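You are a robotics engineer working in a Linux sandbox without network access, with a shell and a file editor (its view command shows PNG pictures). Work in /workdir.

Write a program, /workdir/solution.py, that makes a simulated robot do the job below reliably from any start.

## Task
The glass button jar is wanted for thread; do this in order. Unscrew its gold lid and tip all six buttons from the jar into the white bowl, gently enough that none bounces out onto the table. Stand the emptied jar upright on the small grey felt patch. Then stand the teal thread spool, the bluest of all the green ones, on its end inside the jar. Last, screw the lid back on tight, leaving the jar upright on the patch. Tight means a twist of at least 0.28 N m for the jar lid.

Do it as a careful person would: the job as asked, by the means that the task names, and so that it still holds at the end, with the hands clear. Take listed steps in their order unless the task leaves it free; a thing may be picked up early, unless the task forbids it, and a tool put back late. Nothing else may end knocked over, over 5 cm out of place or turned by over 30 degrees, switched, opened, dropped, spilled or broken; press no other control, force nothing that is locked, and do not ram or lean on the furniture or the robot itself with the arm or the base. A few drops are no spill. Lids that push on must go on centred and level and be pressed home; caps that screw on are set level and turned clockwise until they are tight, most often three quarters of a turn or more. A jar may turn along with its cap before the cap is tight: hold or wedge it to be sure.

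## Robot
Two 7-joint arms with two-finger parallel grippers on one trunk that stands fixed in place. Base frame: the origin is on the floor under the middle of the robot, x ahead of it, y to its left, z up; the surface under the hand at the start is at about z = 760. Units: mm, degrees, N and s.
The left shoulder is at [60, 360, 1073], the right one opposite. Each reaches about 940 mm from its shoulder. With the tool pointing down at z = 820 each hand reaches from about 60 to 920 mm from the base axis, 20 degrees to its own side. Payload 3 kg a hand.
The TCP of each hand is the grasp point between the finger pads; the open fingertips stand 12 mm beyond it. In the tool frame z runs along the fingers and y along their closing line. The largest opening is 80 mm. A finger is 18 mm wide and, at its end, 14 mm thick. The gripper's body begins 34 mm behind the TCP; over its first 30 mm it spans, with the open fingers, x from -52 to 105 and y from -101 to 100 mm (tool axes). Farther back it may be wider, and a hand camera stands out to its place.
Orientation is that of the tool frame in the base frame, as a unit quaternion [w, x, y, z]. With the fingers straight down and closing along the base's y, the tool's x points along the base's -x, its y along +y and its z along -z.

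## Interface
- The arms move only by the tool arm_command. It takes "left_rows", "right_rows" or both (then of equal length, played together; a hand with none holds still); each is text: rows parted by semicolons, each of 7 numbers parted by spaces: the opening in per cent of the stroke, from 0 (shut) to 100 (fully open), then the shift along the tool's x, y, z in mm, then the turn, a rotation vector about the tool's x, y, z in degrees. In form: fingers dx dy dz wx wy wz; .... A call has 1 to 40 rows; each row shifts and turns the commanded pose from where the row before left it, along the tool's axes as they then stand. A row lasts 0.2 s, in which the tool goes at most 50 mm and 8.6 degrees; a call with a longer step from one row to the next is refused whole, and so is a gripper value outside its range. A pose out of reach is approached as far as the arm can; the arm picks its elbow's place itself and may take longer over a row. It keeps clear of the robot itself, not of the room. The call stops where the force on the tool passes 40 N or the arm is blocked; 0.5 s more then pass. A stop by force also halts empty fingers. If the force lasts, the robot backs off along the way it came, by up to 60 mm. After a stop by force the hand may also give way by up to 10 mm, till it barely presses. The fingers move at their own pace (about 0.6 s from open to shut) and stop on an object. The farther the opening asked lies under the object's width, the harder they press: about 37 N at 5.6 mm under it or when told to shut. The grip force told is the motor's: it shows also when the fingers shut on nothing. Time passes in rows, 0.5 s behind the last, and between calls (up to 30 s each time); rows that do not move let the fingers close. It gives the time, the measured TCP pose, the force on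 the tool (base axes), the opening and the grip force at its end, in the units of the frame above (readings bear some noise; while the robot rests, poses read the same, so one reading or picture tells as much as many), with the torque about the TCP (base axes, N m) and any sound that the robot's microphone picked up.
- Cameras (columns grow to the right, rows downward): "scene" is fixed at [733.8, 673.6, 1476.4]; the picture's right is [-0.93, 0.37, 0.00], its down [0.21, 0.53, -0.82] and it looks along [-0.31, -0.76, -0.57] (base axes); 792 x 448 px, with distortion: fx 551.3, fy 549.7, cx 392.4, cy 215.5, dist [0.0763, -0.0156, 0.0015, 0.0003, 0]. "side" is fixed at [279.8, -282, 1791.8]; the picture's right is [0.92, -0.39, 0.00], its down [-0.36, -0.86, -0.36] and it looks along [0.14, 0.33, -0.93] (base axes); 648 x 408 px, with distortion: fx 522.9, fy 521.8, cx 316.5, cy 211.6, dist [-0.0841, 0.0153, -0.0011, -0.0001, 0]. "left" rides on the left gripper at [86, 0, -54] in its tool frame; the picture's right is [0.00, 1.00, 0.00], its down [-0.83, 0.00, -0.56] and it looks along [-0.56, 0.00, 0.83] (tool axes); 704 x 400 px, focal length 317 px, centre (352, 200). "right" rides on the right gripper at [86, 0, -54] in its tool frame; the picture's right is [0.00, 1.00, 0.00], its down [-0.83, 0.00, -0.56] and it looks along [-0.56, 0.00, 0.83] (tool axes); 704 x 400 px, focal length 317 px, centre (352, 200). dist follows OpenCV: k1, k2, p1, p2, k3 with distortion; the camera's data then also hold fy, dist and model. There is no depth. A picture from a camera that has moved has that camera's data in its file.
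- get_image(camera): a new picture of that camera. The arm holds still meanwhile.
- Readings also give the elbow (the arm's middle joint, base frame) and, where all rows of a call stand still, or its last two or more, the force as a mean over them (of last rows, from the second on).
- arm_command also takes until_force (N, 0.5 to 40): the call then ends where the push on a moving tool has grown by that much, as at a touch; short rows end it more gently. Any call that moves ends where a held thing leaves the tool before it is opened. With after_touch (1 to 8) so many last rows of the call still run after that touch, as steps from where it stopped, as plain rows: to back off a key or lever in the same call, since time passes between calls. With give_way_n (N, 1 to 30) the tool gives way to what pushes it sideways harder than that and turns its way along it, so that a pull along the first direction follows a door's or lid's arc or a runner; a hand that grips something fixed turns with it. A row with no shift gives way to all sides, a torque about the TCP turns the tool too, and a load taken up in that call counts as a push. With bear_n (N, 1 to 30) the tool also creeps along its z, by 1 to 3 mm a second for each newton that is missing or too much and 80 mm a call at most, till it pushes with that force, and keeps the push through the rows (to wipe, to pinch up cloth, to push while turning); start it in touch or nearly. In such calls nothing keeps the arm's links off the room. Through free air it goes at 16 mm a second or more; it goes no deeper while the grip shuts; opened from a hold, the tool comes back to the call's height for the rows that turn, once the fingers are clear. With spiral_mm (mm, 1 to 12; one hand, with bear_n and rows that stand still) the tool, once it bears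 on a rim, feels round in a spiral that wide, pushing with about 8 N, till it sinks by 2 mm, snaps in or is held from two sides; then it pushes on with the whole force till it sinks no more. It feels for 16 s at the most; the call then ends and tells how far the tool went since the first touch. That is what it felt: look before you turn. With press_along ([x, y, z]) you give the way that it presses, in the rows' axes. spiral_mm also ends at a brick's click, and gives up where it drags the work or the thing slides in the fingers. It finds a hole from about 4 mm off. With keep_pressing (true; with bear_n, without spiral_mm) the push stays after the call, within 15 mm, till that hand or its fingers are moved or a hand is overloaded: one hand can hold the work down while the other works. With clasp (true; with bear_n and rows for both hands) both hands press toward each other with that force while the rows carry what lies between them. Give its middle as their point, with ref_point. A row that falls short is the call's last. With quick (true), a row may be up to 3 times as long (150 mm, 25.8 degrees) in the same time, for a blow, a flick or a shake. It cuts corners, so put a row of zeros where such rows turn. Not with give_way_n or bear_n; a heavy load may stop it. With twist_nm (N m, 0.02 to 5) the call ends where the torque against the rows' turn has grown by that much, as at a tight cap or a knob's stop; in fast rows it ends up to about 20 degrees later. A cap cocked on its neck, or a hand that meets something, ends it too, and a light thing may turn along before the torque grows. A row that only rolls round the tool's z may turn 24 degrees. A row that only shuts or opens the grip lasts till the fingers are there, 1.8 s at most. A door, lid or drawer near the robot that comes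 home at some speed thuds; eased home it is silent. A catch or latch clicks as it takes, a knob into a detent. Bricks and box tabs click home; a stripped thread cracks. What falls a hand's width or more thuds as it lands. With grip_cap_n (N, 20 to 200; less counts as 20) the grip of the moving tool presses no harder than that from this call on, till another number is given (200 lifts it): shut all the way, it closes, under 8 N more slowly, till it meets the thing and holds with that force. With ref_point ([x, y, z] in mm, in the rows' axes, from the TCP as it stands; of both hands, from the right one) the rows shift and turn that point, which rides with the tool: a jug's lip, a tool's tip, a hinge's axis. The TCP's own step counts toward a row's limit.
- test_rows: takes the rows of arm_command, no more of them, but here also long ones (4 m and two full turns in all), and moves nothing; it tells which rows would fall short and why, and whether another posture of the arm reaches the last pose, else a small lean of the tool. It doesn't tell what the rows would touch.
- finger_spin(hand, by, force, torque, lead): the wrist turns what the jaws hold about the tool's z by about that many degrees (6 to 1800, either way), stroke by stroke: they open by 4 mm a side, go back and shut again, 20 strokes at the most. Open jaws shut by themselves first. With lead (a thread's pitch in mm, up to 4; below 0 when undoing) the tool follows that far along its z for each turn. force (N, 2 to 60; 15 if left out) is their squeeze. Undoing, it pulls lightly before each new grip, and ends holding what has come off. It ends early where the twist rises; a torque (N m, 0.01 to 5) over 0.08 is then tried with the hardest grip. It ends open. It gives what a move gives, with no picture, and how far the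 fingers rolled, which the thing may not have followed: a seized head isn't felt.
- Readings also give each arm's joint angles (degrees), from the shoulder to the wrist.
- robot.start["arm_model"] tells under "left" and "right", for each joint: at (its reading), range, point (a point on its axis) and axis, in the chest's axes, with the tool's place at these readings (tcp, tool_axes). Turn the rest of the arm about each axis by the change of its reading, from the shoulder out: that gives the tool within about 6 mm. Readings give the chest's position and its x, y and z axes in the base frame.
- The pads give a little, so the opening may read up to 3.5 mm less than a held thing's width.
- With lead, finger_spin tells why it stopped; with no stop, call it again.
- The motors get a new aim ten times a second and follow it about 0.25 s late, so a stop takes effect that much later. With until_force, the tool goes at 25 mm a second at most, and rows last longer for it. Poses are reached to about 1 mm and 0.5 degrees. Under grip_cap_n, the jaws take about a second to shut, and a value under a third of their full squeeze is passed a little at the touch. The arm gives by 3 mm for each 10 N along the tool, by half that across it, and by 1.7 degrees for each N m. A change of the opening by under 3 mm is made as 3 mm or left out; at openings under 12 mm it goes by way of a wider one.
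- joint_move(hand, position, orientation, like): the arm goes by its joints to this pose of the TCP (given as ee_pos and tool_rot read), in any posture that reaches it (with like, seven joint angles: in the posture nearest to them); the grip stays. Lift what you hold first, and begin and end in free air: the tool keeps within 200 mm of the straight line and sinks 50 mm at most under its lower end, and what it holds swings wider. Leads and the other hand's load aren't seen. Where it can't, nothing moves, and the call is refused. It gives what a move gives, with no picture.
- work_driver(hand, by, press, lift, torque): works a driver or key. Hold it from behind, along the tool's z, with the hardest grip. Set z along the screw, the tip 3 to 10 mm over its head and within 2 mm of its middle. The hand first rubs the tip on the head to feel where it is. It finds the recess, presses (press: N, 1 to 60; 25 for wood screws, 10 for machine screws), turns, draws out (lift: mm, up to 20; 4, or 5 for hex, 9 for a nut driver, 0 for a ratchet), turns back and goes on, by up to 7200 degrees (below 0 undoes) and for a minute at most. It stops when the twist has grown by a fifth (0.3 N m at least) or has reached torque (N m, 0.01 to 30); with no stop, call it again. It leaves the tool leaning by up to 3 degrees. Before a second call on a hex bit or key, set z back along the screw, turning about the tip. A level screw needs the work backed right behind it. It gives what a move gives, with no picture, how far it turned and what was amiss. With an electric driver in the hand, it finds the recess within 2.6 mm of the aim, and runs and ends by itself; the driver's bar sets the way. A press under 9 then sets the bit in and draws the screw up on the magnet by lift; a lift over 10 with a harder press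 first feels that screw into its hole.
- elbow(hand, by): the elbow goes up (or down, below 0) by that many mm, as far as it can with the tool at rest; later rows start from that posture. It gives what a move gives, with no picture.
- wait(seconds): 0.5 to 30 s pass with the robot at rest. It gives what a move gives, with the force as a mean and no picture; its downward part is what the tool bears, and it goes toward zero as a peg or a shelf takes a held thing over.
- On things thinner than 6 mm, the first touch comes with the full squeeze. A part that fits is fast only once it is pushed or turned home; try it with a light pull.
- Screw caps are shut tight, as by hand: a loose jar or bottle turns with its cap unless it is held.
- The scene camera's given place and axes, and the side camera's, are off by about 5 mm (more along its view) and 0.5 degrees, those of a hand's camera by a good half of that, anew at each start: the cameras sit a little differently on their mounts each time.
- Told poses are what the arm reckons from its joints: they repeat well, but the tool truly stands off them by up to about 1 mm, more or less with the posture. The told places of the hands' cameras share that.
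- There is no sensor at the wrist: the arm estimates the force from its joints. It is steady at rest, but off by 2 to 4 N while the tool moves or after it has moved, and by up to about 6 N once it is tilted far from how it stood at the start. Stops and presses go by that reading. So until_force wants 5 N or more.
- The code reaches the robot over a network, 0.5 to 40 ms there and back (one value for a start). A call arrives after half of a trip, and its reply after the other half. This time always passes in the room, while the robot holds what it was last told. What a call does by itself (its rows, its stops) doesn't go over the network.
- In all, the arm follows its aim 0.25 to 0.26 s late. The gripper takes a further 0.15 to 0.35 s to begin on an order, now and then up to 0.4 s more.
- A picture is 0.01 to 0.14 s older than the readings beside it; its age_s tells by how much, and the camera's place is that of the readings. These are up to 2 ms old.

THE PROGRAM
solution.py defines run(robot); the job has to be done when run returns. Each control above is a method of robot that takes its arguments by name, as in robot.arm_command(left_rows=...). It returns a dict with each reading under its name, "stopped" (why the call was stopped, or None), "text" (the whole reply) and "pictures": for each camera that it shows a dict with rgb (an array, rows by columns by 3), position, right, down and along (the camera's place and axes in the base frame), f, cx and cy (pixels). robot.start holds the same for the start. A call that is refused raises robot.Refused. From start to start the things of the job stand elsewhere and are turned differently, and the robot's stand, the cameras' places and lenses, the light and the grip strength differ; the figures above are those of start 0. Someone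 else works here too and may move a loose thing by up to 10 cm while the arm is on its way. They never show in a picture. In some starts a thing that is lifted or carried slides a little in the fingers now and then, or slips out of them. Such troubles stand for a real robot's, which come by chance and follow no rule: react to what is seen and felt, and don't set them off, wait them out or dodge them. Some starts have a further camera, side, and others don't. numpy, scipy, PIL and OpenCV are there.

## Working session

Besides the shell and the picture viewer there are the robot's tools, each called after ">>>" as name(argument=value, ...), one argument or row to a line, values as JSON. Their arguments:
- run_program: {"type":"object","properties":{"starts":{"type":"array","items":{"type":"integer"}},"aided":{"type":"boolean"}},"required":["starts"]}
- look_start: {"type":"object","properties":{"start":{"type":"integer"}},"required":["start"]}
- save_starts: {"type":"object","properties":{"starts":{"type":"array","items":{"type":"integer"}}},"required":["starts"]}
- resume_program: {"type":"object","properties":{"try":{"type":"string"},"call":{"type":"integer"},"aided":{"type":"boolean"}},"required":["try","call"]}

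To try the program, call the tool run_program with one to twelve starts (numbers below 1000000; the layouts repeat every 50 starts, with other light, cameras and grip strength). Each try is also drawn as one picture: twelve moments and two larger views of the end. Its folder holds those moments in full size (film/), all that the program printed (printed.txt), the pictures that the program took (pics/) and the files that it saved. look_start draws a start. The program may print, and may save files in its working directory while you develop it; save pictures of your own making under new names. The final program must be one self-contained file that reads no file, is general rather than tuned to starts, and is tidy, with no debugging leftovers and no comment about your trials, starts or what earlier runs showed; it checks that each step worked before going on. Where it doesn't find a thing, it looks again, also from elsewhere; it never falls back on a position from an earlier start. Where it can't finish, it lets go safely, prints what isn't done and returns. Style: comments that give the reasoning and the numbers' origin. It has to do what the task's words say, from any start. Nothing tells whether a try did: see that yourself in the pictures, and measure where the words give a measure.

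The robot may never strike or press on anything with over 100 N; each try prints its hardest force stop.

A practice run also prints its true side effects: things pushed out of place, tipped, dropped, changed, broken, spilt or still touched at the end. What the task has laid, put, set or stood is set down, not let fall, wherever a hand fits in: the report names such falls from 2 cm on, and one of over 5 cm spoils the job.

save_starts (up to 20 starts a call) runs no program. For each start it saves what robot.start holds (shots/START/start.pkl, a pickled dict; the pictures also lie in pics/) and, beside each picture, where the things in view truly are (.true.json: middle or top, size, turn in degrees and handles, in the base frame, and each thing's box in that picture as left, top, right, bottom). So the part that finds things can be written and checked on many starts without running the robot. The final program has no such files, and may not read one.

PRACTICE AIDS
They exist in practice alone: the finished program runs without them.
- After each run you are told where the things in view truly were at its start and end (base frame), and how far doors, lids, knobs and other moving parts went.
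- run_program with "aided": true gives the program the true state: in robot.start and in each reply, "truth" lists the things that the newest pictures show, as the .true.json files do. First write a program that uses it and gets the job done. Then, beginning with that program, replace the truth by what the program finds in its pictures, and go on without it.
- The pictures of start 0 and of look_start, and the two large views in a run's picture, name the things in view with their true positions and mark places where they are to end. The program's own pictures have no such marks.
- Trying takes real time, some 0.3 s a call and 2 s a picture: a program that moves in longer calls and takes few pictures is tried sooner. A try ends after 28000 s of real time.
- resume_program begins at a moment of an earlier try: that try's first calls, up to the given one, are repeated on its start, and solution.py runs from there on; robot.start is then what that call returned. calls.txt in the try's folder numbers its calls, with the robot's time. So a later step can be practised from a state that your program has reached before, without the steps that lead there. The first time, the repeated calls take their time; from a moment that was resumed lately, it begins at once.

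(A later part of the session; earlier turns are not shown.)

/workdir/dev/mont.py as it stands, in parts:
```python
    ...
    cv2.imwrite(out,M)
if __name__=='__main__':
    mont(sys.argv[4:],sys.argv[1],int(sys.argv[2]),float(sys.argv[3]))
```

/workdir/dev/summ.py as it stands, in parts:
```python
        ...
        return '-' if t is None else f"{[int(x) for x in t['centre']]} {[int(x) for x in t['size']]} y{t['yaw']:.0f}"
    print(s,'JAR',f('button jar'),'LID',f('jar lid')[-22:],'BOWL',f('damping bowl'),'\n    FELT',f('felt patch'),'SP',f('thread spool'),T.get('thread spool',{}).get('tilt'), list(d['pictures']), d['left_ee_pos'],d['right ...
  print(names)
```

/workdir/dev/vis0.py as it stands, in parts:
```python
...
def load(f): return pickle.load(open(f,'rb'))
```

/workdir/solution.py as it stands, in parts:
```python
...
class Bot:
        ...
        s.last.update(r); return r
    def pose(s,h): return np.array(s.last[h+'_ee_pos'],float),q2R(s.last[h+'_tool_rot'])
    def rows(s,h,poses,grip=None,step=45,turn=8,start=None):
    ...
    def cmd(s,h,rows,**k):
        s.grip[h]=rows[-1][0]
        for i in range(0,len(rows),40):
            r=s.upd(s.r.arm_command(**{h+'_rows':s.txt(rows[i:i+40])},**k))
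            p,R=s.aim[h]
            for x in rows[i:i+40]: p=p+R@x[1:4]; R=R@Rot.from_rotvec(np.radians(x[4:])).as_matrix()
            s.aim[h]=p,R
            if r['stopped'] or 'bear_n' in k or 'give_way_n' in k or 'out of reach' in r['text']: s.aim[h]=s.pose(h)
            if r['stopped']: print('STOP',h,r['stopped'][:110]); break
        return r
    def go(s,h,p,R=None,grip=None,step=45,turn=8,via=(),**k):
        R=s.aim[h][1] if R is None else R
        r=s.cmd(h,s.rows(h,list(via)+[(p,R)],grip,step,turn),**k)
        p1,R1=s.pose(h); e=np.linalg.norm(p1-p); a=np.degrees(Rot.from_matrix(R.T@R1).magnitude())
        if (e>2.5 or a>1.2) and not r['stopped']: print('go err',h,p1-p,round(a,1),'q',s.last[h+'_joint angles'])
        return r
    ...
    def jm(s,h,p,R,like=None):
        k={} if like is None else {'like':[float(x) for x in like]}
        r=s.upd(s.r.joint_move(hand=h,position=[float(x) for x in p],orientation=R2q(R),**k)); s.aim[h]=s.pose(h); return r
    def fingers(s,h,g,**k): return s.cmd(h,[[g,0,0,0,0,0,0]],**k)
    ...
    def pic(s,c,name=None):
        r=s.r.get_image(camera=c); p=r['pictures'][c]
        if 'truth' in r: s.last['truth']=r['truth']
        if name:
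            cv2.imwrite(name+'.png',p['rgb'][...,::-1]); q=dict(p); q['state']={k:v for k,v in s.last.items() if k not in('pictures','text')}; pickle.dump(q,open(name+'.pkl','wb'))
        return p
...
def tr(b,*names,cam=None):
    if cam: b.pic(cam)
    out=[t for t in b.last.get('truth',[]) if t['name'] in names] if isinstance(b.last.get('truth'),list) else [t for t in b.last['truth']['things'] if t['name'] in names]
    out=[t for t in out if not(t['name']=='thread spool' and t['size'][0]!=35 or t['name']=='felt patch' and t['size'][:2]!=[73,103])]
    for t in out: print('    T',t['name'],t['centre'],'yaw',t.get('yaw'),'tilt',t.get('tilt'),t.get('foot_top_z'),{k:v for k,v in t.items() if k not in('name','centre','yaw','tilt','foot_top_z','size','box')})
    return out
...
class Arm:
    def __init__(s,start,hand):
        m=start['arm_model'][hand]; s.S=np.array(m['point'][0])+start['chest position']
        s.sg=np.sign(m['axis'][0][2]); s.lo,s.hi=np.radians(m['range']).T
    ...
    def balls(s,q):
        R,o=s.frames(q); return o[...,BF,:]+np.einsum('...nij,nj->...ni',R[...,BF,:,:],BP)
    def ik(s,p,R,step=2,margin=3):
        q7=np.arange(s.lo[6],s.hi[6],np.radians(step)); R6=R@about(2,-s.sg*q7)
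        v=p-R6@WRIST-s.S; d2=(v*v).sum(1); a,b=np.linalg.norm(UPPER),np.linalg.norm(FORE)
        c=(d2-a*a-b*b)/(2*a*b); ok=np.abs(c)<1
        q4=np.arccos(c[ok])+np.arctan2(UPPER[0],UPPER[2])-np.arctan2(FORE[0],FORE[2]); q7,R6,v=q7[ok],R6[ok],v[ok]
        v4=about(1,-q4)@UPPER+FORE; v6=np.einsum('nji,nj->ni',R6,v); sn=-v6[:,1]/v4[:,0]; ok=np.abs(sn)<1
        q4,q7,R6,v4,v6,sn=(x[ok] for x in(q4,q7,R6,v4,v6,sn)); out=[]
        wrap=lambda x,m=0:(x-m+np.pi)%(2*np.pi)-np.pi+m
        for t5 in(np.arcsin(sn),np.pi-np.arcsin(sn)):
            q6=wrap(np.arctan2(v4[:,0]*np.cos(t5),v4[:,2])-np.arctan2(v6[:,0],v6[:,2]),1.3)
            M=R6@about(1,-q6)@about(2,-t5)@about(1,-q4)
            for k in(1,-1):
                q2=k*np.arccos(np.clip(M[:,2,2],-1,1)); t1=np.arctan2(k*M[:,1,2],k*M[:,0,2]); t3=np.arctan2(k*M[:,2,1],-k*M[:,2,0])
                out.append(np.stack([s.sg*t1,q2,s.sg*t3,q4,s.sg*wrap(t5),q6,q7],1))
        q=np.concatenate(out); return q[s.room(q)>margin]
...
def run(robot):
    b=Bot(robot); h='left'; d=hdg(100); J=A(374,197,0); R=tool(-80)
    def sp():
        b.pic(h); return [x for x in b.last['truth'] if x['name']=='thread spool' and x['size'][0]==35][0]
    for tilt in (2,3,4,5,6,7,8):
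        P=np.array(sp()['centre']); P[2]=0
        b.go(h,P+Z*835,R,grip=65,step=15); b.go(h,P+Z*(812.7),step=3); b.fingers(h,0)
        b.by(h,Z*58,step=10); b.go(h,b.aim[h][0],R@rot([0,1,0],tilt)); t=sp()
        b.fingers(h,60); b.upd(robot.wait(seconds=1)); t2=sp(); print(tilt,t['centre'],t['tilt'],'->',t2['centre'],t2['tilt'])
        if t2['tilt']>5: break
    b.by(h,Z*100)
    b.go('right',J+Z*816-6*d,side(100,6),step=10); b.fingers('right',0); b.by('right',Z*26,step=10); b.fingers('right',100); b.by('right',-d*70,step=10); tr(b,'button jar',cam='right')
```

View /tmp/m.png

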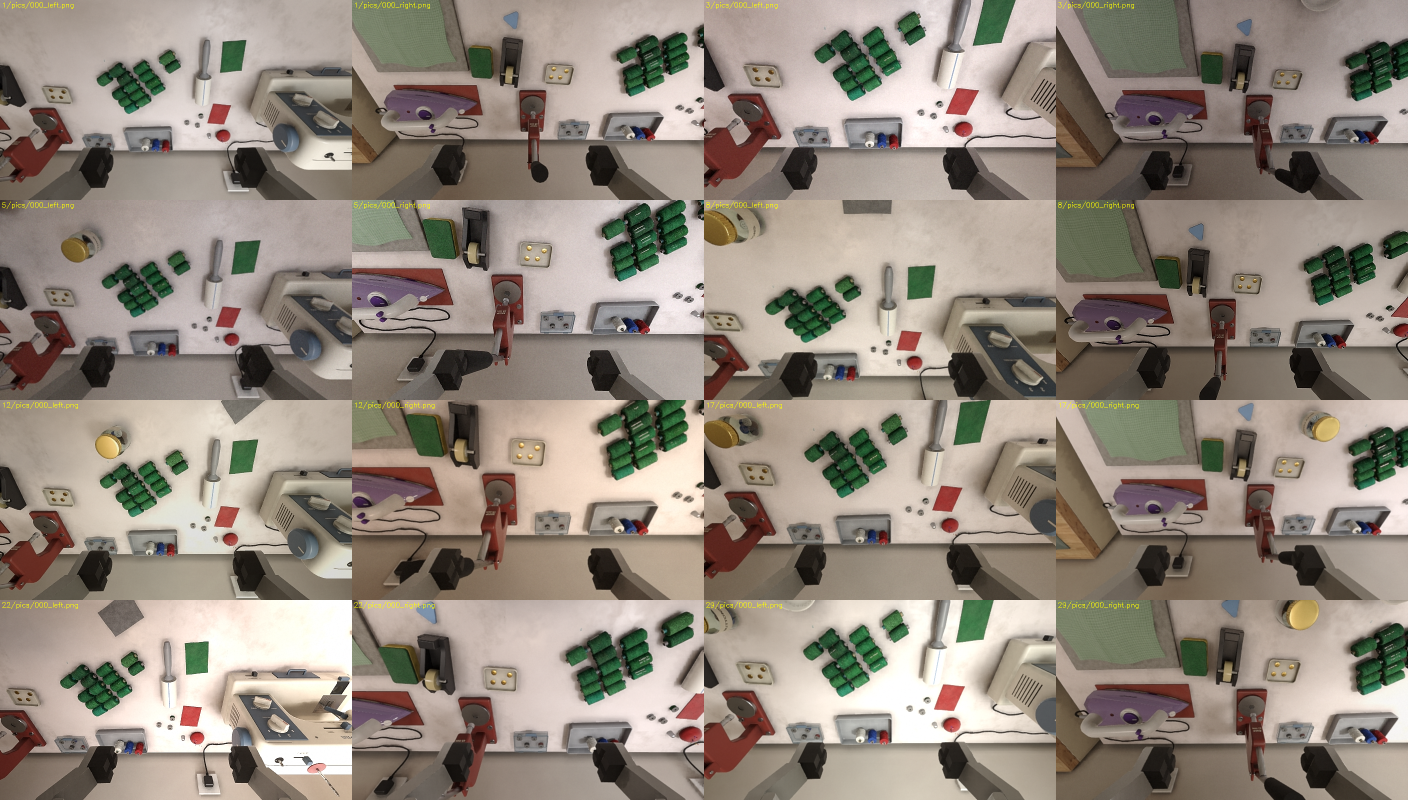

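```bash
mkdir -p /workdir/src; cd /workdir; cat > src/a_geom.py <<'E'
"""Empty the button jar into the bowl, stand it on the felt, put the teal spool in and close it.

The right hand holds the jar from the side and pours. The left hand works the lid and the spool.
Things are found with the two hand cameras and looked at again just before they are touched.
Units are mm, degrees and N; a pose is a 4 x 4 matrix in the base frame.
"""
import cv2
import numpy as np
from scipy import ndimage
from scipy.optimize import least_squares
from scipy.spatial.distance import cdist
from scipy.spatial.transform import Rotation

# Sizes of the things, as measured on them. Heights on the jar count from its base.
TABLE = 760.0
JAR_R, JAR_H, JAR_FLOOR = 32.0, 98.0, 4.0
RING_R, RING_H = 25.0, 82.0          # centre line of the gold ring that stays on the neck
LID_R, LID_H, LID_TOP = 27.0, 15.0, 101.0
BOWL_R, BOWL_H = 60.0, 51.0
FELT_SIZE, FELT_H = (103.0, 73.0), 3.0
SPOOL_R, SPOOL_L, STUB = 17.5, 49.0, 3.5   # wound body, and the core that stands out at each end
X, Y, Z = np.eye(3)


class Trouble(Exception):
    """A step did not work out; the caller may look again and repeat it."""


# ---------------------------------------------------------------- geometry

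def unit(v):
    return v / np.linalg.norm(v, axis=-1, keepdims=True)


def turn(axis, degrees):
    return Rotation.from_rotvec(np.radians(degrees) * np.asarray(axis, float)).as_matrix()


def toward(heading):
    return turn(Z, heading) @ X


def heading_of(v):
    return np.degrees(np.arctan2(v[1], v[0]))


def angle_between(a, b):
    return np.degrees(np.arctan2(np.linalg.norm(np.cross(a, b)), a @ b))


def swing(a, b):
    """The smallest rotation that takes direction a to direction b."""
    return Rotation.align_vectors([b], [a])[0].as_matrix()


def at_height(p, z):
    return np.array([p[0], p[1], z], float)


def apart(a, b):
    """Distance as seen from above."""
    return np.linalg.norm(np.asarray(a)[..., :2] - np.asarray(b)[..., :2], axis=-1)


def pose(p, R=None):
    T = np.eye(4)
    T[:3, 3] = p
    if R is not None:
        T[:3, :3] = R
    return T


def moved(T, shift):
    return pose(T[:3, 3] + shift, T[:3, :3])


def spun(T, centre, degrees):
    """T turned about the vertical through centre."""
    return pose(centre, turn(Z, degrees)) @ pose(-np.asarray(centre)) @ T


def tool(heading, lean=0.0):
    """Tool orientation: fingers swung from straight down toward heading by lean.

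    With a positive lean the hand's camera is on the lower side, with a negative one on top.
    """
    return turn(Z, heading) @ turn(Y, -lean) @ np.diag([-1.0, 1.0, -1.0])


def densify(poses, step, twist):
    """The poses with enough others between them that no step is over step mm or twist degrees."""
    out = [poses[0]]
    for a, b in zip(poses, poses[1:]):
        shift = b[:3, 3] - a[:3, 3]
        spin = Rotation.from_matrix(a[:3, :3].T @ b[:3, :3]).as_rotvec(degrees=True)
        n = max(1, int(np.ceil(max(np.linalg.norm(shift) / step, np.linalg.norm(spin) / twist) - 1e-6)))
        parts = np.arange(1, n + 1)[:, None] / n
        turns = Rotation.from_rotvec(parts * spin, degrees=True).as_matrix()
        out += [pose(a[:3, 3] + s * shift, a[:3, :3] @ R) for s, R in zip(parts, turns)]
    return out


E
cat > src/b_arm.py <<'E'
# ---------------------------------------------------------------- arm model

# Link offsets, from the joint points of robot.start["arm_model"].
UPPER_ARM = np.array([82.5, 0.0, 316.0])
FOREARM = np.array([-82.5, 0.0, 384.0])
WRIST = np.array([-88.0, 0.0, 207.0])

# Balls that cover the arm: link, centre in that link's frame, radius. Link 7 is the tool frame,
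# with the gripper's body, the box on its back, the camera with its stalk, and the fingers.
BALLS = np.array(
    [(0, 0, 0, -260, 100), (0, 0, 0, -150, 70), (1, 0, -65, 0, 65), (2, 0, 65, 0, 65),
     (2, 0, 30, 100, 62), (2, 0, 0, 190, 60), (3, 30, 20, 270, 60), (3, 82, 50, 316, 60),
     (4, 0, -50, 0, 60), (4, -52, -20, 64, 60), (5, 0, 0, -230, 58), (5, 0, 40, -160, 50),
     (5, 0, 75, -90, 42), (5, 0, 75, 0, 56), (6, 0, 0, 0, 52), (6, -88, 0, 0, 48),
     (6, -88, 0, -40, 48), (7, 0, 0, -135, 47), (7, 0, -70, -135, 27), (7, 0, 75, -115, 22)]
    + [(7, 0, y, z, 24) for y in (-80, -40, 0, 40, 80) for z in (-54, -90)]
    + [(7, -34, 0, -60, 22), (7, 93, 0, -68, 22), (7, 55, 0, -85, 12)]
    + [(7, 0, y, -8, 22) for y in (-47, 0, 47)], float)
LINK = BALLS[:, 0].astype(int)
NO_LOAD = np.zeros((0, 4))


def about(axis, angles):
    """Rotations about one coordinate axis, for an array of angles in radians."""
    angles = np.asarray(angles, float)
    i, j = (axis + 1) % 3, (axis + 2) % 3
    R = np.zeros(angles.shape + (3, 3))
    R[..., axis, axis] = 1
    R[..., i, i] = R[..., j, j] = np.cos(angles)
    R[..., j, i] = np.sin(angles)
    R[..., i, j] = -R[..., j, i]
    return R


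def wrap(angle, middle=0.0):
    return (angle - middle + np.pi) % (2 * np.pi) - np.pi + middle


class Arm:
    """Kinematics of one arm. Joint angles are radians, and may come in arrays of any shape."""

    def __init__(self, start, side):
        model = start["arm_model"][side]
        self.shoulder = np.add(model["point"][0], start["chest position"])
        self.sense = np.sign(model["axis"][0][2])
        self.low, self.high = np.radians(model["range"]).T
        # With these link offsets the arm is at full stretch at 27 degrees of the elbow.
        self.low[3] = np.radians(25)

    def frames(self, q):
        R = np.broadcast_to(np.eye(3), q.shape[:-1] + (3, 3))
        origin = np.broadcast_to(self.shoulder, q.shape[:-1] + (3,))
        turns, origins = [R], [origin]
        for i, offset in enumerate((None, None, None, UPPER_ARM, FOREARM, None, WRIST)):
            if offset is not None:
                origin = origin + R @ offset
            R = R @ (about(1, q[..., i]) if i % 2 else about(2, self.sense * q[..., i]))
            turns.append(R)
            origins.append(origin)
        return np.stack(turns, -3), np.stack(origins, -2)

    def tcp(self, q):
        R, origin = self.frames(q)
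        return pose(origin[7], R[7])

    def balls(self, q, load=NO_LOAD):
        """Centres and radii of the arm's balls, followed by those of a load (tool frame)."""
        R, origin = self.frames(q)
        table = np.vstack([BALLS[:, 1:], load])
        link = np.append(LINK, np.full(len(load), 7))
        centres = origin[..., link, :] + np.einsum("...nij,nj->...ni", R[..., link, :, :], table[:, :3])
        return centres, table[:, 3]

    def room(self, q):
        """Degrees left to the nearest joint limit."""
        return np.degrees(np.minimum(q - self.low, self.high - q).min(-1))

    def postures(self, T, most=24):
        """Postures that reach T, in closed form for a sweep of the last joint."""
        q7 = np.arange(self.low[6], self.high[6], np.radians(3))
        R6 = T[:3, :3] @ about(2, -self.sense * q7)
        reach = T[:3, 3] - R6 @ WRIST - self.shoulder
        a, b = np.linalg.norm(UPPER_ARM), np.linalg.norm(FOREARM)
        cosine = ((reach ** 2).sum(1) - a * a - b * b) / (2 * a * b)
        q4 = (np.arccos(cosine.clip(-1, 1)) + np.arctan2(UPPER_ARM[0], UPPER_ARM[2])
              - np.arctan2(FOREARM[0], FOREARM[2]))
        # The shoulder-to-wrist vector in frames 4 and 6 fixes the two joints between them.
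        v4 = about(1, -q4) @ UPPER_ARM + FOREARM
        v6 = np.einsum("nji,nj->ni", R6, reach)
        sine = -v6[:, 1] / v4[:, 0]
        real = (abs(cosine) < 1) & (abs(sine) < 1)
        q4, q7, R6, v4, v6, sine = (x[real] for x in (q4, q7, R6, v4, v6, sine))
        found = []
        for q5 in (np.arcsin(sine), np.pi - np.arcsin(sine)):
            q6 = wrap(np.arctan2(v4[:, 0] * np.cos(q5), v4[:, 2]) - np.arctan2(v6[:, 0], v6[:, 2]),
                      (self.low[5] + self.high[5]) / 2)
            R3 = R6 @ about(1, -q6) @ about(2, -q5) @ about(1, -q4)
            for k in (1, -1):
                q1 = self.sense * np.arctan2(k * R3[:, 1, 2], k * R3[:, 0, 2])
                q2 = k * np.arccos(R3[:, 2, 2].clip(-1, 1))
                q3 = self.sense * np.arctan2(k * R3[:, 2, 1], -k * R3[:, 2, 0])
                found.append(np.stack([q1, q2, q3, q4, self.sense * wrap(q5), q6, q7], 1))
        q = np.concatenate(found)
        q = q[(self.room(q) > 3) & (abs(q[:, 2]) < np.radians(100))]   # elbow not folded under
        return q[::int(np.ceil(len(q) / most)) or 1]

    def track(self, q, paths):
        """Follow n tool paths from n postures with least joint motion, much as rows do.

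        Gives the postures on the way and the worst miss of each path in mm.
        """
        lever = 300.0   # mm that count as much as one radian
        way, miss = [], np.zeros(len(q))
        for T in paths.swapaxes(0, 1):
            for _ in range(3):
                R, origin = self.frames(q)
                spin = np.cross(R[:, 7], T[:, :3, :3], axis=1).sum(2) / 2
                error = np.hstack([(T[:, :3, 3] - origin[:, 7]) / lever, spin])
                axes = np.stack([R[:, i + 1, :, 1] if i % 2 else self.sense * R[:, i + 1, :, 2]
                                 for i in range(7)], 1)
                J = np.concatenate([np.cross(axes, origin[:, 7:] - origin[:, 1:]) / lever, axes], 2)
                step = J @ np.linalg.solve(J.swapaxes(1, 2) @ J + 1e-3 * np.eye(6), error[..., None])
                q = (q + step[..., 0].clip(-0.3, 0.3)).clip(self.low, self.high)
            miss = np.maximum(miss, lever * np.linalg.norm(error, axis=1))
            way.append(q)
        return np.stack(way, 1), miss


# ---------------------------------------------------------------- the room

GRID_ORIGIN = np.array([100.0, -700.0])   # the map covers what the arms can reach of the table
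GRID_SHAPE, CELL = (190, 290), 5.0


def grid_points():
    cells = np.stack(np.indices(GRID_SHAPE), -1)
    return np.dstack([GRID_ORIGIN + CELL * cells, np.full(GRID_SHAPE, TABLE)])


class World:
    """What the arms have to keep off: the job's things as upright cylinders, and the clutter."""

    def __init__(self):
        self.things = {}                     # name: (foot, radius, height)
        self.bare = np.zeros(GRID_SHAPE)     # mm from each cell to the end of the bare table
        self.field = None                    # mm from each voxel to the clutter

    def set_clutter(self, heights):
        coarse = ndimage.maximum_filter(heights, 2)[::2, ::2]
        solid = coarse[..., None] > np.maximum(2 * CELL * np.arange(50), 8)
        self.field = ndimage.distance_transform_edt(~solid, 2 * CELL).astype(np.float32)

    def clutter_gap(self, points):
        if self.field is None:
            return np.full(points.shape[:-1], np.inf)
        index = np.rint((points - at_height(GRID_ORIGIN, TABLE)) / (2 * CELL)).astype(int)
        inside = index.clip(0, np.array(self.field.shape) - 1)
        return self.field[tuple(np.moveaxis(inside, -1, 0))] + 2 * CELL * abs(index - inside).max(-1)

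    def solid_gap(self, points, skip):
        gap = points[..., 2] - TABLE
        for name, (foot, radius, height) in self.things.items():
            if name not in skip:
                beside, above = apart(points, foot) - radius, points[..., 2] - foot[2] - height
                gap = np.minimum(gap, np.hypot(beside.clip(0), above.clip(0)))
        return gap


E
cat > src/c_hand.py <<'E'
# ---------------------------------------------------------------- one hand

def closeness(gap, margin):
    """Cost of coming nearer than margin: 0 outside it and 1 at contact."""
    return (1 - gap / margin).clip(0, 2.5) ** 2


class Hand:
    """Plans and makes the moves of one arm, and takes its pictures."""

    def __init__(self, robot, side, readings, world):
        self.robot, self.side, self.readings, self.world = robot, side, readings, world
        self.arm = Arm(robot.start, side)
        self.other = None
        self.load = NO_LOAD
        self.grip = 100.0
        self.aim = self.pose   # rows count from the commanded pose, so it is tracked here
        self.mount = np.linalg.inv(self.pose) @ told_pose(robot.start["pictures"][side])
        self.correction = np.eye(4)   # the camera's true place in its told frame

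    def read(self, name):
        return np.array(self.readings[f"{self.side}_{name}"], float)

    @property
    def pose(self):
        return pose(self.read("ee_pos"), Rotation.from_quat(np.roll(self.read("tool_rot"), -1)).as_matrix())

    @property
    def q(self):
        return np.radians(self.read("joint angles"))

    def holds(self, width):
        """Whether the shut fingers rest on something this wide; pads give by up to 3.5 mm."""
        return width - 5 < self.read("opening") < width + 2.5

    # ---- planning

    def strain(self, way, skip=(), other_q=None, paired=False, load=None):
        """Cost of each of n sequences of postures; infinite where one collides or meets a limit.

        With paired, the two grippers may come close: the caller has laid them out to fit.
        """
        centres, radii = self.arm.balls(way, self.load if load is None else load)
        link = np.append(LINK, np.full(len(radii) - len(LINK), 7))
        gap = self.world.solid_gap(centres, skip)
        gap[..., link == 0] = np.inf
        others, other_radii = self.other.arm.balls(self.other.q if other_q is None else other_q,
                                                   self.other.load)
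        between = (cdist(centres.reshape(-1, 3), others) - other_radii).reshape(gap.shape + (-1,))
        if paired:
            between[..., link == 7, np.argmax(LINK == 7):] = np.inf
        # The robot keeps its arms clear of its own body; 10 mm more stay out of that rule's way.
        own = np.linalg.norm(centres[..., link >= 6, None, :] - centres[..., None, link <= 3, :], axis=-1)
        gap[..., link >= 6] = np.minimum(gap[..., link >= 6], (own - radii[link <= 3]).min(-1) - 10)
        gap = np.minimum(gap, between.min(-1) - 5).min(1) - radii
        # The clutter map overstates what is there, so it makes a way dear but not impossible.
        clutter = self.world.clutter_gap(centres[..., link > 1, :]).min(1) - radii[link > 1]
        room = self.arm.room(way).min(1)
        cost = (4 * closeness(room, 25) + 0.5 * closeness(gap, 40).sum(1)
                + 0.7 * closeness(clutter, 30).sum(1) + (way[..., 2] ** 2).max(1))
        return np.where((room > 3) & (gap.min(1) > 0), cost, np.inf)

    def rank(self, paths, from_here=False, **context):
        """The tool paths that the arm can follow, best first, as (cost, index, postures).

        Each starts in the posture that suits it best, or with from_here in the present one.
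        """
        paths = [densify([self.pose] * from_here + list(path), 45, 12) for path in paths]
        length = max(map(len, paths), default=0)
        starts = [self.q[None] if from_here else self.arm.postures(path[0]) for path in paths]
        owner = np.repeat(np.arange(len(paths)), [len(s) for s in starts])
        if not len(owner):
            return []
        padded = np.array([path + path[-1:] * (length - len(path)) for path in paths])
        way, miss = self.arm.track(np.concatenate(starts), padded[owner])
        way, owner = way[miss < 8], owner[miss < 8]
        if not len(owner):
            return []
        judged = way[:, 1:] if from_here else way
        cost = np.concatenate([self.strain(part, **context)
                               for part in np.array_split(judged, 1 + judged[..., 0].size // 2000)])
        cost += 0.15 * abs(way[:, 0] - self.q).sum(1) + 0.1 * abs(np.diff(way, axis=1)).sum((1, 2))
        best = {}
        for i in np.argsort(cost):
            if np.isfinite(cost[i]):
                best.setdefault(owner[i], (cost[i], owner[i], way[i]))
        return list(best.values())

    def route(self, goal):
        """Postures that lead to goal in straight joint moves: directly, or by one detour."""
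        def legs(vias, n):
            part = np.linspace(0, 1, n + 1)[1:, None]
            vias = vias[:, None]
            return np.concatenate([self.q + part * (vias - self.q), vias + part * (goal - vias)], 1)

        middle = (self.q + goal) / 2
        n = int(np.degrees(abs(goal - self.q).max()) / 4) + 4
        ends = self.strain(np.array([[self.q, goal]]))[0]
        direct = self.strain(legs(middle[None], n))[0]
        if direct < min(ends, 10) + 1:
            return [goal]
        for spread in (0.35, 0.7, 1.1):
            vias = middle + spread * RANDOM.normal(size=(50, 7))
            vias[::2, 1] -= spread   # a shoulder drawn back lifts the whole arm
            vias = vias.clip(self.arm.low + 0.15, self.arm.high - 0.15)
            cost = np.concatenate([self.strain(legs(part, n + 10)) for part in np.array_split(vias, 5)])
            cost += 0.15 * (abs(vias - self.q) + abs(goal - vias) - abs(goal - self.q)).sum(1)
            if cost.min() < direct:
                return [vias[cost.argmin()], goal]
            if np.isfinite(direct):
                return [goal]
        raise Trouble(f"no free way for the {self.side} arm")

    # ---- moving

    def note(self, reply):
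        self.readings.update(reply)
        if reply["stopped"]:   # a stop makes the measured poses of both hands the commanded ones
            self.aim, self.other.aim = self.pose, self.other.pose
        return reply["stopped"]

    def travel(self, goal, T):
        """Go through free air to T in the posture goal, in hops short enough to keep to the route."""
        hops = []
        for via in self.route(goal):
            last = hops[-1] if hops else self.q
            hops += list(np.linspace(last, via, int(np.degrees(abs(via - last).max()) / 50) + 2)[1:])
        for q in hops:
            stop = T if q is hops[-1] else self.arm.tcp(q)
            try:
                stopped = self.note(self.robot.joint_move(
                    hand=self.side, position=stop[:3, 3].tolist(), like=np.degrees(q).tolist(),
                    orientation=np.roll(Rotation.from_matrix(stop[:3, :3]).as_quat(), 1).tolist()))
            except self.robot.Refused as refusal:
                if q is hops[-1]:
                    raise Trouble(f"the {self.side} arm refused a move: {refusal}")
                continue
            self.aim = self.pose
            if stopped:
                raise Trouble(f"the {self.side} arm was stopped: {stopped}")

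    def reach(self, paths, **context):
        """Go to the start of the best of these tool paths, and tell which one it is."""
        for _, index, way in self.rank(paths, **context)[:4]:
            try:
                self.travel(way[0], paths[index][0])
                return index
            except Trouble as trouble:
                if "stopped" in str(trouble):
                    raise
        raise Trouble(f"the {self.side} arm cannot get there")

    def rows(self, poses):
        steps = [np.linalg.inv(a) @ b for a, b in zip(poses, poses[1:])]
        return "; ".join(" ".join(f"{x:.3f}" for x in (
            self.grip, *s[:3, 3], *Rotation.from_matrix(s[:3, :3]).as_rotvec(degrees=True))) for s in steps)

    def can_follow(self, path):
        """The robot's own verdict on a path; it picks the elbow's place, so it has the last word."""
        poses = densify([self.aim, *path], 60, 15)
        poses = [poses[i] for i in np.unique(np.linspace(0, len(poses) - 1, 41).round().astype(int))]
        return "fall short" not in self.robot.test_rows(**{f"{self.side}_rows": self.rows(poses)})["text"]

    def follow(self, path, step=30.0, twist=7.0, **options):
        """Run rows from the commanded pose through the path. Gives the reason of a stop, if any."""
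        poses = densify([self.aim, *path], step, twist)
        for first in range(0, len(poses) - 1, 40):
            part = poses[first:first + 41]
            reply = self.robot.arm_command(**{f"{self.side}_rows": self.rows(part)}, **options)
            self.aim = part[-1]
            if self.note(reply):
                return reply["stopped"]
            if "out of reach" in reply["text"]:
                self.aim = self.pose
                if np.linalg.norm(self.aim[:3, 3] - part[-1][:3, 3]) > 4:
                    raise Trouble(f"the {self.side} arm fell short")
        return None

    def go(self, *path, **options):
        """Rows in free air. They count from the measured pose, which cancels the arm's own error."""
        self.aim = self.pose
        stopped = self.follow(path, **options)
        if stopped:
            raise Trouble(f"the {self.side} hand was stopped: {stopped}")

    def shift(self, by, **options):
        self.go(moved(self.pose, by), **options)

    def feel(self, T, step=2.0, force=6.0):
        """Go slowly to T and tell whether something was touched first.

        The force reading wanders by 2 to 4 N in motion, so a touch needs more than that.
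        """
        self.aim = self.pose
        return bool(self.follow([T], step=step, until_force=force))

    def fingers(self, opening):
        """Open to so many mm, or shut with 0."""
        self.grip = 100 * opening / 80
        if opening:
            self.load = NO_LOAD
        self.follow([self.aim])

    # ---- seeing

    def shoot(self):
        reply = self.robot.get_image(camera=self.side)
        self.readings.update({k: v for k, v in reply.items() if k != "pictures"})
        return Shot(reply["pictures"][self.side], self.correction)

    def view(self, target, distance, heading, slant):
        """Tool pose from which the camera sees target, slant degrees off the vertical.

        The target lies 8 degrees above the picture's middle, away from the fingers.
        """
        sight = turn(Z, heading) @ turn(Y, -slant) @ -Z
        R = tool(heading, slant + 8 - angle_between(self.mount[:3, 2], Z))
        return pose(target - distance * sight - R @ self.mount[:3, 3], R)

    def look(self, target, distance, slants=(0, 15, -15), headings=range(0, 360, 30)):
        """Take a picture of target from the handiest of these directions."""
        views = [self.view(target, distance, h, s) for h in headings for s in slants]
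        # The other arm must not stand in the line of sight.
        others, radii = self.other.arm.balls(self.other.q)
        lines = [np.linspace((T @ self.mount)[:3, 3], target, 10)[:-2] for T in views]
        clear = [T for T, line in zip(views, lines) if (cdist(line, others) - radii).min() > 25]
        self.reach([[T] for T in clear or views])
        return self.shoot()


RANDOM = np.random.default_rng(0)


E
cat > src/d_shot.py <<'E'
# ---------------------------------------------------------------- pictures

def told_pose(picture):
    return pose(picture["position"], np.transpose([picture[k] for k in ("right", "down", "along")]))


class Shot:
    def __init__(self, picture, correction):
        self.picture = picture
E
cat > dev/s1.py <<'E'
import pickle
def run(robot):
    readings=dict(robot.start); world=World()
    L,R=(Hand(robot,s,readings,world) for s in('left','right')); L.other,R.other=R,L
    T={}; n=[0]; log=open('log.txt','w')
    jm=robot.joint_move
    class P:
        def __getattr__(s,k): return getattr(robot,k)
        def joint_move(s,**k):
            t=readings['t']
            try: r=robot.joint_move(**k)
            except robot.Refused as e: print('REFUSED',k,e,file=log); raise
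            print(k['hand'],'dt %.1f'%(r['t']-t),np.round(k['like']),'dq',np.round(np.subtract(r[k['hand']+'_joint angles'],k['like'])),np.round(np.subtract(r[k['hand']+'_ee_pos'],k['position']),1),r['stopped'],file=log,flush=True); return r
    L.robot=R.robot=P()
    def save(h,name,s):
        for t in readings.get('truth',[]):
            if t['name']=='thread spool' and t['size'][0]!=35 or t['name']=='felt patch' and t['size'][:2]!=[73,103]: continue
            T[t['name']]=t
        p=dict(s.picture); p['truth']=readings.get('truth'); p['tcp']=h.pose; pickle.dump(p,open('%02d_%s_%s.pkl'%(n[0],name,h.side),'wb')); n[0]+=1
    for h in(L,R): save(h,'start',Shot(robot.start['pictures'][h.side],None))
    home={L:pose([380,330,1150],tool(0,-25)),R:pose([380,-270,1150],tool(0,-25))}
    for h in(L,R): h.go(home[h]); save(h,'survey',h.shoot())
    c=lambda n:np.array(T[n]['centre'],float)
    for name,f in (('jar',lambda:[world.things.__setitem__('jar',(at_height(c('button jar'),760),32,101))]),):
        f()
    top=c('jar lid')+7.5*Z
    try:
        R.reach([[pose([300,-450,1150],tool(-20,-25))]])
        s=L.look(top,160,slants=(15,-15)); save(L,'lid',s); h0=heading_of(-L.pose[:3,0])
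        for a in(80,-80): s=L.look(top,160,slants=(15,-15,30),headings=[h0+a-15,h0+a,h0+a+15]); save(L,'lid',s)
        save(L,'felt',L.look(c('felt patch'),260))
        save(L,'spool',L.look(c('thread spool'),200))
        save(L,'bowl',L.look(c('damping bowl'),330,slants=(0,15,30,-15,-30)))
        L.reach([[pose([300,500,1150],tool(20,-25))]])
        save(R,'lid',R.look(c('jar lid')+7.5*Z,160,slants=(0,15,-15,30,45)))
        save(R,'bowl',R.look(c('damping bowl'),250))
    except Trouble as e: print('TROUBLE',n[0],e)
E
cat src/a_geom.py src/b_arm.py src/c_hand.py src/d_shot.py dev/s1.py > solution.py; python -c "import solution"
```

```text
(no output)
```

>>> run_program(
  starts=[22],
  aided=true,
)

```text
start 22: the program ran to its end; ended at 37 s after 28 calls; force stops 0; side effects: none; picture: runs/016_start22/film.png
truly, at the start (base frame, mm): button jar middle [306.0, 187.0, 809.0], turned 6.0 degrees; damping bowl middle [492.0, -317.0, 786.0], turned 75.0 degrees; button middle [314.0, 176.0, 769.0], turned -154.0 degrees; felt patch middle [499.0, 271.0, 761.0], turned -151.0 degrees; thread spool middle [808.0, 139.0, 778.0], turned 31.0 degrees; snap press lever middle [812.0, -210.0, 1070.0], turned to -0.0 degrees (shut 0.0, open 32.0); press ram middle [872.0, -210.0, 922.0], slid to -0.0 (shut 0.0, open 39.0); bobbin winder shaft middle [745.0, 640.0, 1039.0], turned to 0.0 degrees (shut 0.0, open 360.0); handwheel middle [755.0, 581.0, 975.0], turned to -0.0 degrees (shut 0.0, open 360.0); stitch length dial middle [694.0, 651.0, 978.0], turned to -20.0 degrees (shut -60.0, open 60.0); leaf green thread spool middle [690.0, 69.0, 777.0], turned 33.0 degrees; snap fastener middle [748.0, -101.0, 766.0], turned -90.0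 degrees; snap fastener middle [741.0, -143.0, 766.0], turned -90.0 degrees; taped bottle green thread spool middle [659.0, 116.0, 777.0], turned 34.0 degrees; bobbin winder lever middle [737.0, 692.0, 1043.0], slid to 0.0 (shut 0.0, open 20.0); snap tray middle [760.0, -125.0, 767.0], turned -94.0 degrees
truly, at the end (base frame, mm): button jar middle [306.0, 187.0, 809.0], turned 6.0 degrees; damping bowl middle [492.0, -317.0, 786.0], turned 75.0 degrees; button middle [314.0, 176.0, 769.0], turned -154.0 degrees; felt patch middle [499.0, 271.0, 761.0], turned -151.0 degrees; thread spool middle [808.0, 139.0, 778.0], turned 31.0 degrees; tailors chalk middle [602.0, -269.0, 763.0], turned -70.0 degrees; tape dispenser middle [720.0, -280.0, 787.0], turned -8.0 degrees; sticky tape roll middle [742.0, -283.0, 805.0], turned -8.0 degrees; sponge middle [715.0, -370.0, 776.0]; snap press lever middle [812.0, -210.0, 1070.0], turned to -0.0 degrees (shut 0.0, open 32.0); linen square middle [604.0, -573.0, 773.0], its own corners [[470.0, -452.0, 773.0], [478.0, -689.0, 774.0], [721.0, -686.0, 773.0], [714.0, -449.0, 774.0]], 100% lying open; pressing mat middle [600.0, -570.0, 766.0], turned -89.0 degrees; snap fastener middle [741.0, -143.0, 766.0], turned -90.0 degrees; snap fastener middle [770.0, -149.0, 766.0], turned -90.0 degrees; snap tray middle [760.0, -125.0, 767.0], turned -94.0 degrees; press ram middle [872.0, -210.0, 922.0], slid to -0.0 (shut 0.0, open 39.0)
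truly, parts that move: snap press lever turns from 0 (shut) to 32 (open) degrees: -0 at the start, -0 to -0 on the way, -0 at the end; press ram slides from 0 (shut) to 39 (open) mm: -0 at the start, -0 to -0 on the way, -0 at the end; bobbin winder shaft turns from 0 (shut) to 360 (open) degrees: 0 at the start, 0 to 0 on the way, 0 at the end; handwheel turns from 0 (shut) to 360 (open) degrees: -0 at the start, -0 to -0 on the way, -0 at the end; stitch length dial turns from -60 (shut) to 60 (open) degrees: -20 at the start, -20 to -20 on the way, -20 at the end; bobbin winder lever slides from 0 (shut) to 20 (open) mm: 0 at the start, 0 to 0 on the way, 0 at the end
```

```bash
cd /workdir; cat runs/016_start22/log.txt; cat > dev/pm.py <<'E'
import sys,pickle,cv2,numpy as np
def pm(files,out,cols,scale,draw=None):
    ims=[]
    for f in files:
        p=pickle.load(open(f,'rb')); im=np.ascontiguousarray(p['rgb'][...,::-1])
        if draw: im=draw(p,im,f)
        im=cv2.resize(im,None,fx=scale,fy=scale,interpolation=cv2.INTER_AREA)
        cv2.putText(im,'/'.join(f.split('/')[-2:])[:-4].replace('_start','s'),(3,12),0,0.4,(0,255,255),1); ims.append(im)
    tile(ims,out,cols)
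def tile(ims,out,cols):
    h=max(i.shape[0] for i in ims); w=max(i.shape[1] for i in ims); rows=-(-len(ims)//cols); M=np.zeros((rows*h,cols*w,3),np.uint8)
    for k,i in enumerate(ims):
        r,c=divmod(k,cols); M[r*h:r*h+i.shape[0],c*w:c*w+i.shape[1]]=i if i.ndim==3 else i[...,None]
    cv2.imwrite(out,M)
if __name__=='__main__': pm(sys.argv[4:],sys.argv[1],int(sys.argv[2]),float(sys.argv[3]))
E
python dev/pm.py /tmp/m.png 3 0.62 runs/016_start22/0[2-9]*.pkl runs/016_start22/10*.pkl
```

```text
right dt 2.3 [-11. -38.  -7. 140.  -3. 103.   4.] dq [-0.  0.  0. -0. -0.  0.  0.] [ 0.3 -0.1  0.1] None
left dt 1.7 [ 27.   7.  18. 133. -12.  80.  -8.] dq [-4.  1.  4. -0. -1.  0.  0.] [ 0.5 -0.5 -0.4] None
left dt 1.5 [ -3.   7.  35. 135.  -0.  78.   6.] dq [ 2. -0. -2.  0.  0. -0. -0.] [ 0.2  0.3 -0. ] None
left dt 1.5 [-29.   7.  48. 137.  12.  76.  19.] dq [ 4. -1. -4.  0.  1. -0. -1.] [ 0.1  0.2 -0.3] None
left dt 1.8 [ 11.  -3.  32. 148. -12.  69.  -8.] dq [-0. -0.  0.  0.  0. -0. -0.] [-0.5 -0.3  0.2] None
left dt 1.7 [ 47. -13.  19. 159. -36.  61. -35.] dq [-1. -0.  1. -0.  0.  0. -0.] [0.3 0.3 0.2] None
left dt 1.7 [ 18.  15.  17. 124. -39.  73. -32.] dq [ 0. -0. -0. -0.  0.  0. -0.] [0.7 0.9 0.4] None
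left dt 1.6 [ 19.  34.  12.  96. -38.  68. -55.] dq [-0. -0. -0.  0.  0. -0. -0.] [ 0.1 -0.2 -0.2] None
left dt 1.5 [ 20.  52.   9.  67. -37.  64. -77.] dq [-0. -0.  0.  0. -0.  0.  0.] [-0.2  0.1  0.1] None
left dt 2.5 [ 49.  46.   5.  56.   0.  76. -68.] dq [ 1.  0. -1. -0.  1.  1. -0.] [0.5 0.7 0.6] None
left dt 2.7 [  7.   6.   5.  97.  -0.  89. -40.] dq [ 1.  0. -1. -0.  0.  0.  0.] [ 0.1 -0.9 -0.4] None
left dt 2.6 [-35. -34.   6. 137.  -1. 102. -11.] dq [ 1.  0. -1. -0. -0. -0.  0.] [ 0.3 -0.3 -0.5] None
right dt 2.6 [ 26. -11.  -2. 128.  -2.  73.   6.] dq [-1.  0.  1. -0.  0.  0. -0.] [ 0.  -0.6 -0.4] None
right dt 2.5 [ 63.  16.   3. 116.  -2.  44.   7.] dq [-1. -0.  1.  0. -0. -0.  0.] [ 0.6 -0.6  0.2] None
right dt 1.8 [ 32.  15.   3. 117.  -0.  60.   6.] dq [-0.  0.  0. -0. -0. -0. -0.] [ 0.8 -0.9  0. ] None
right dt 2.4 [  1.  13.   3. 117.   1.  76.   4.] dq [ 0.  0. -0. -0.  0. -0. -0.] [0.6 0.7 0.4] None
```

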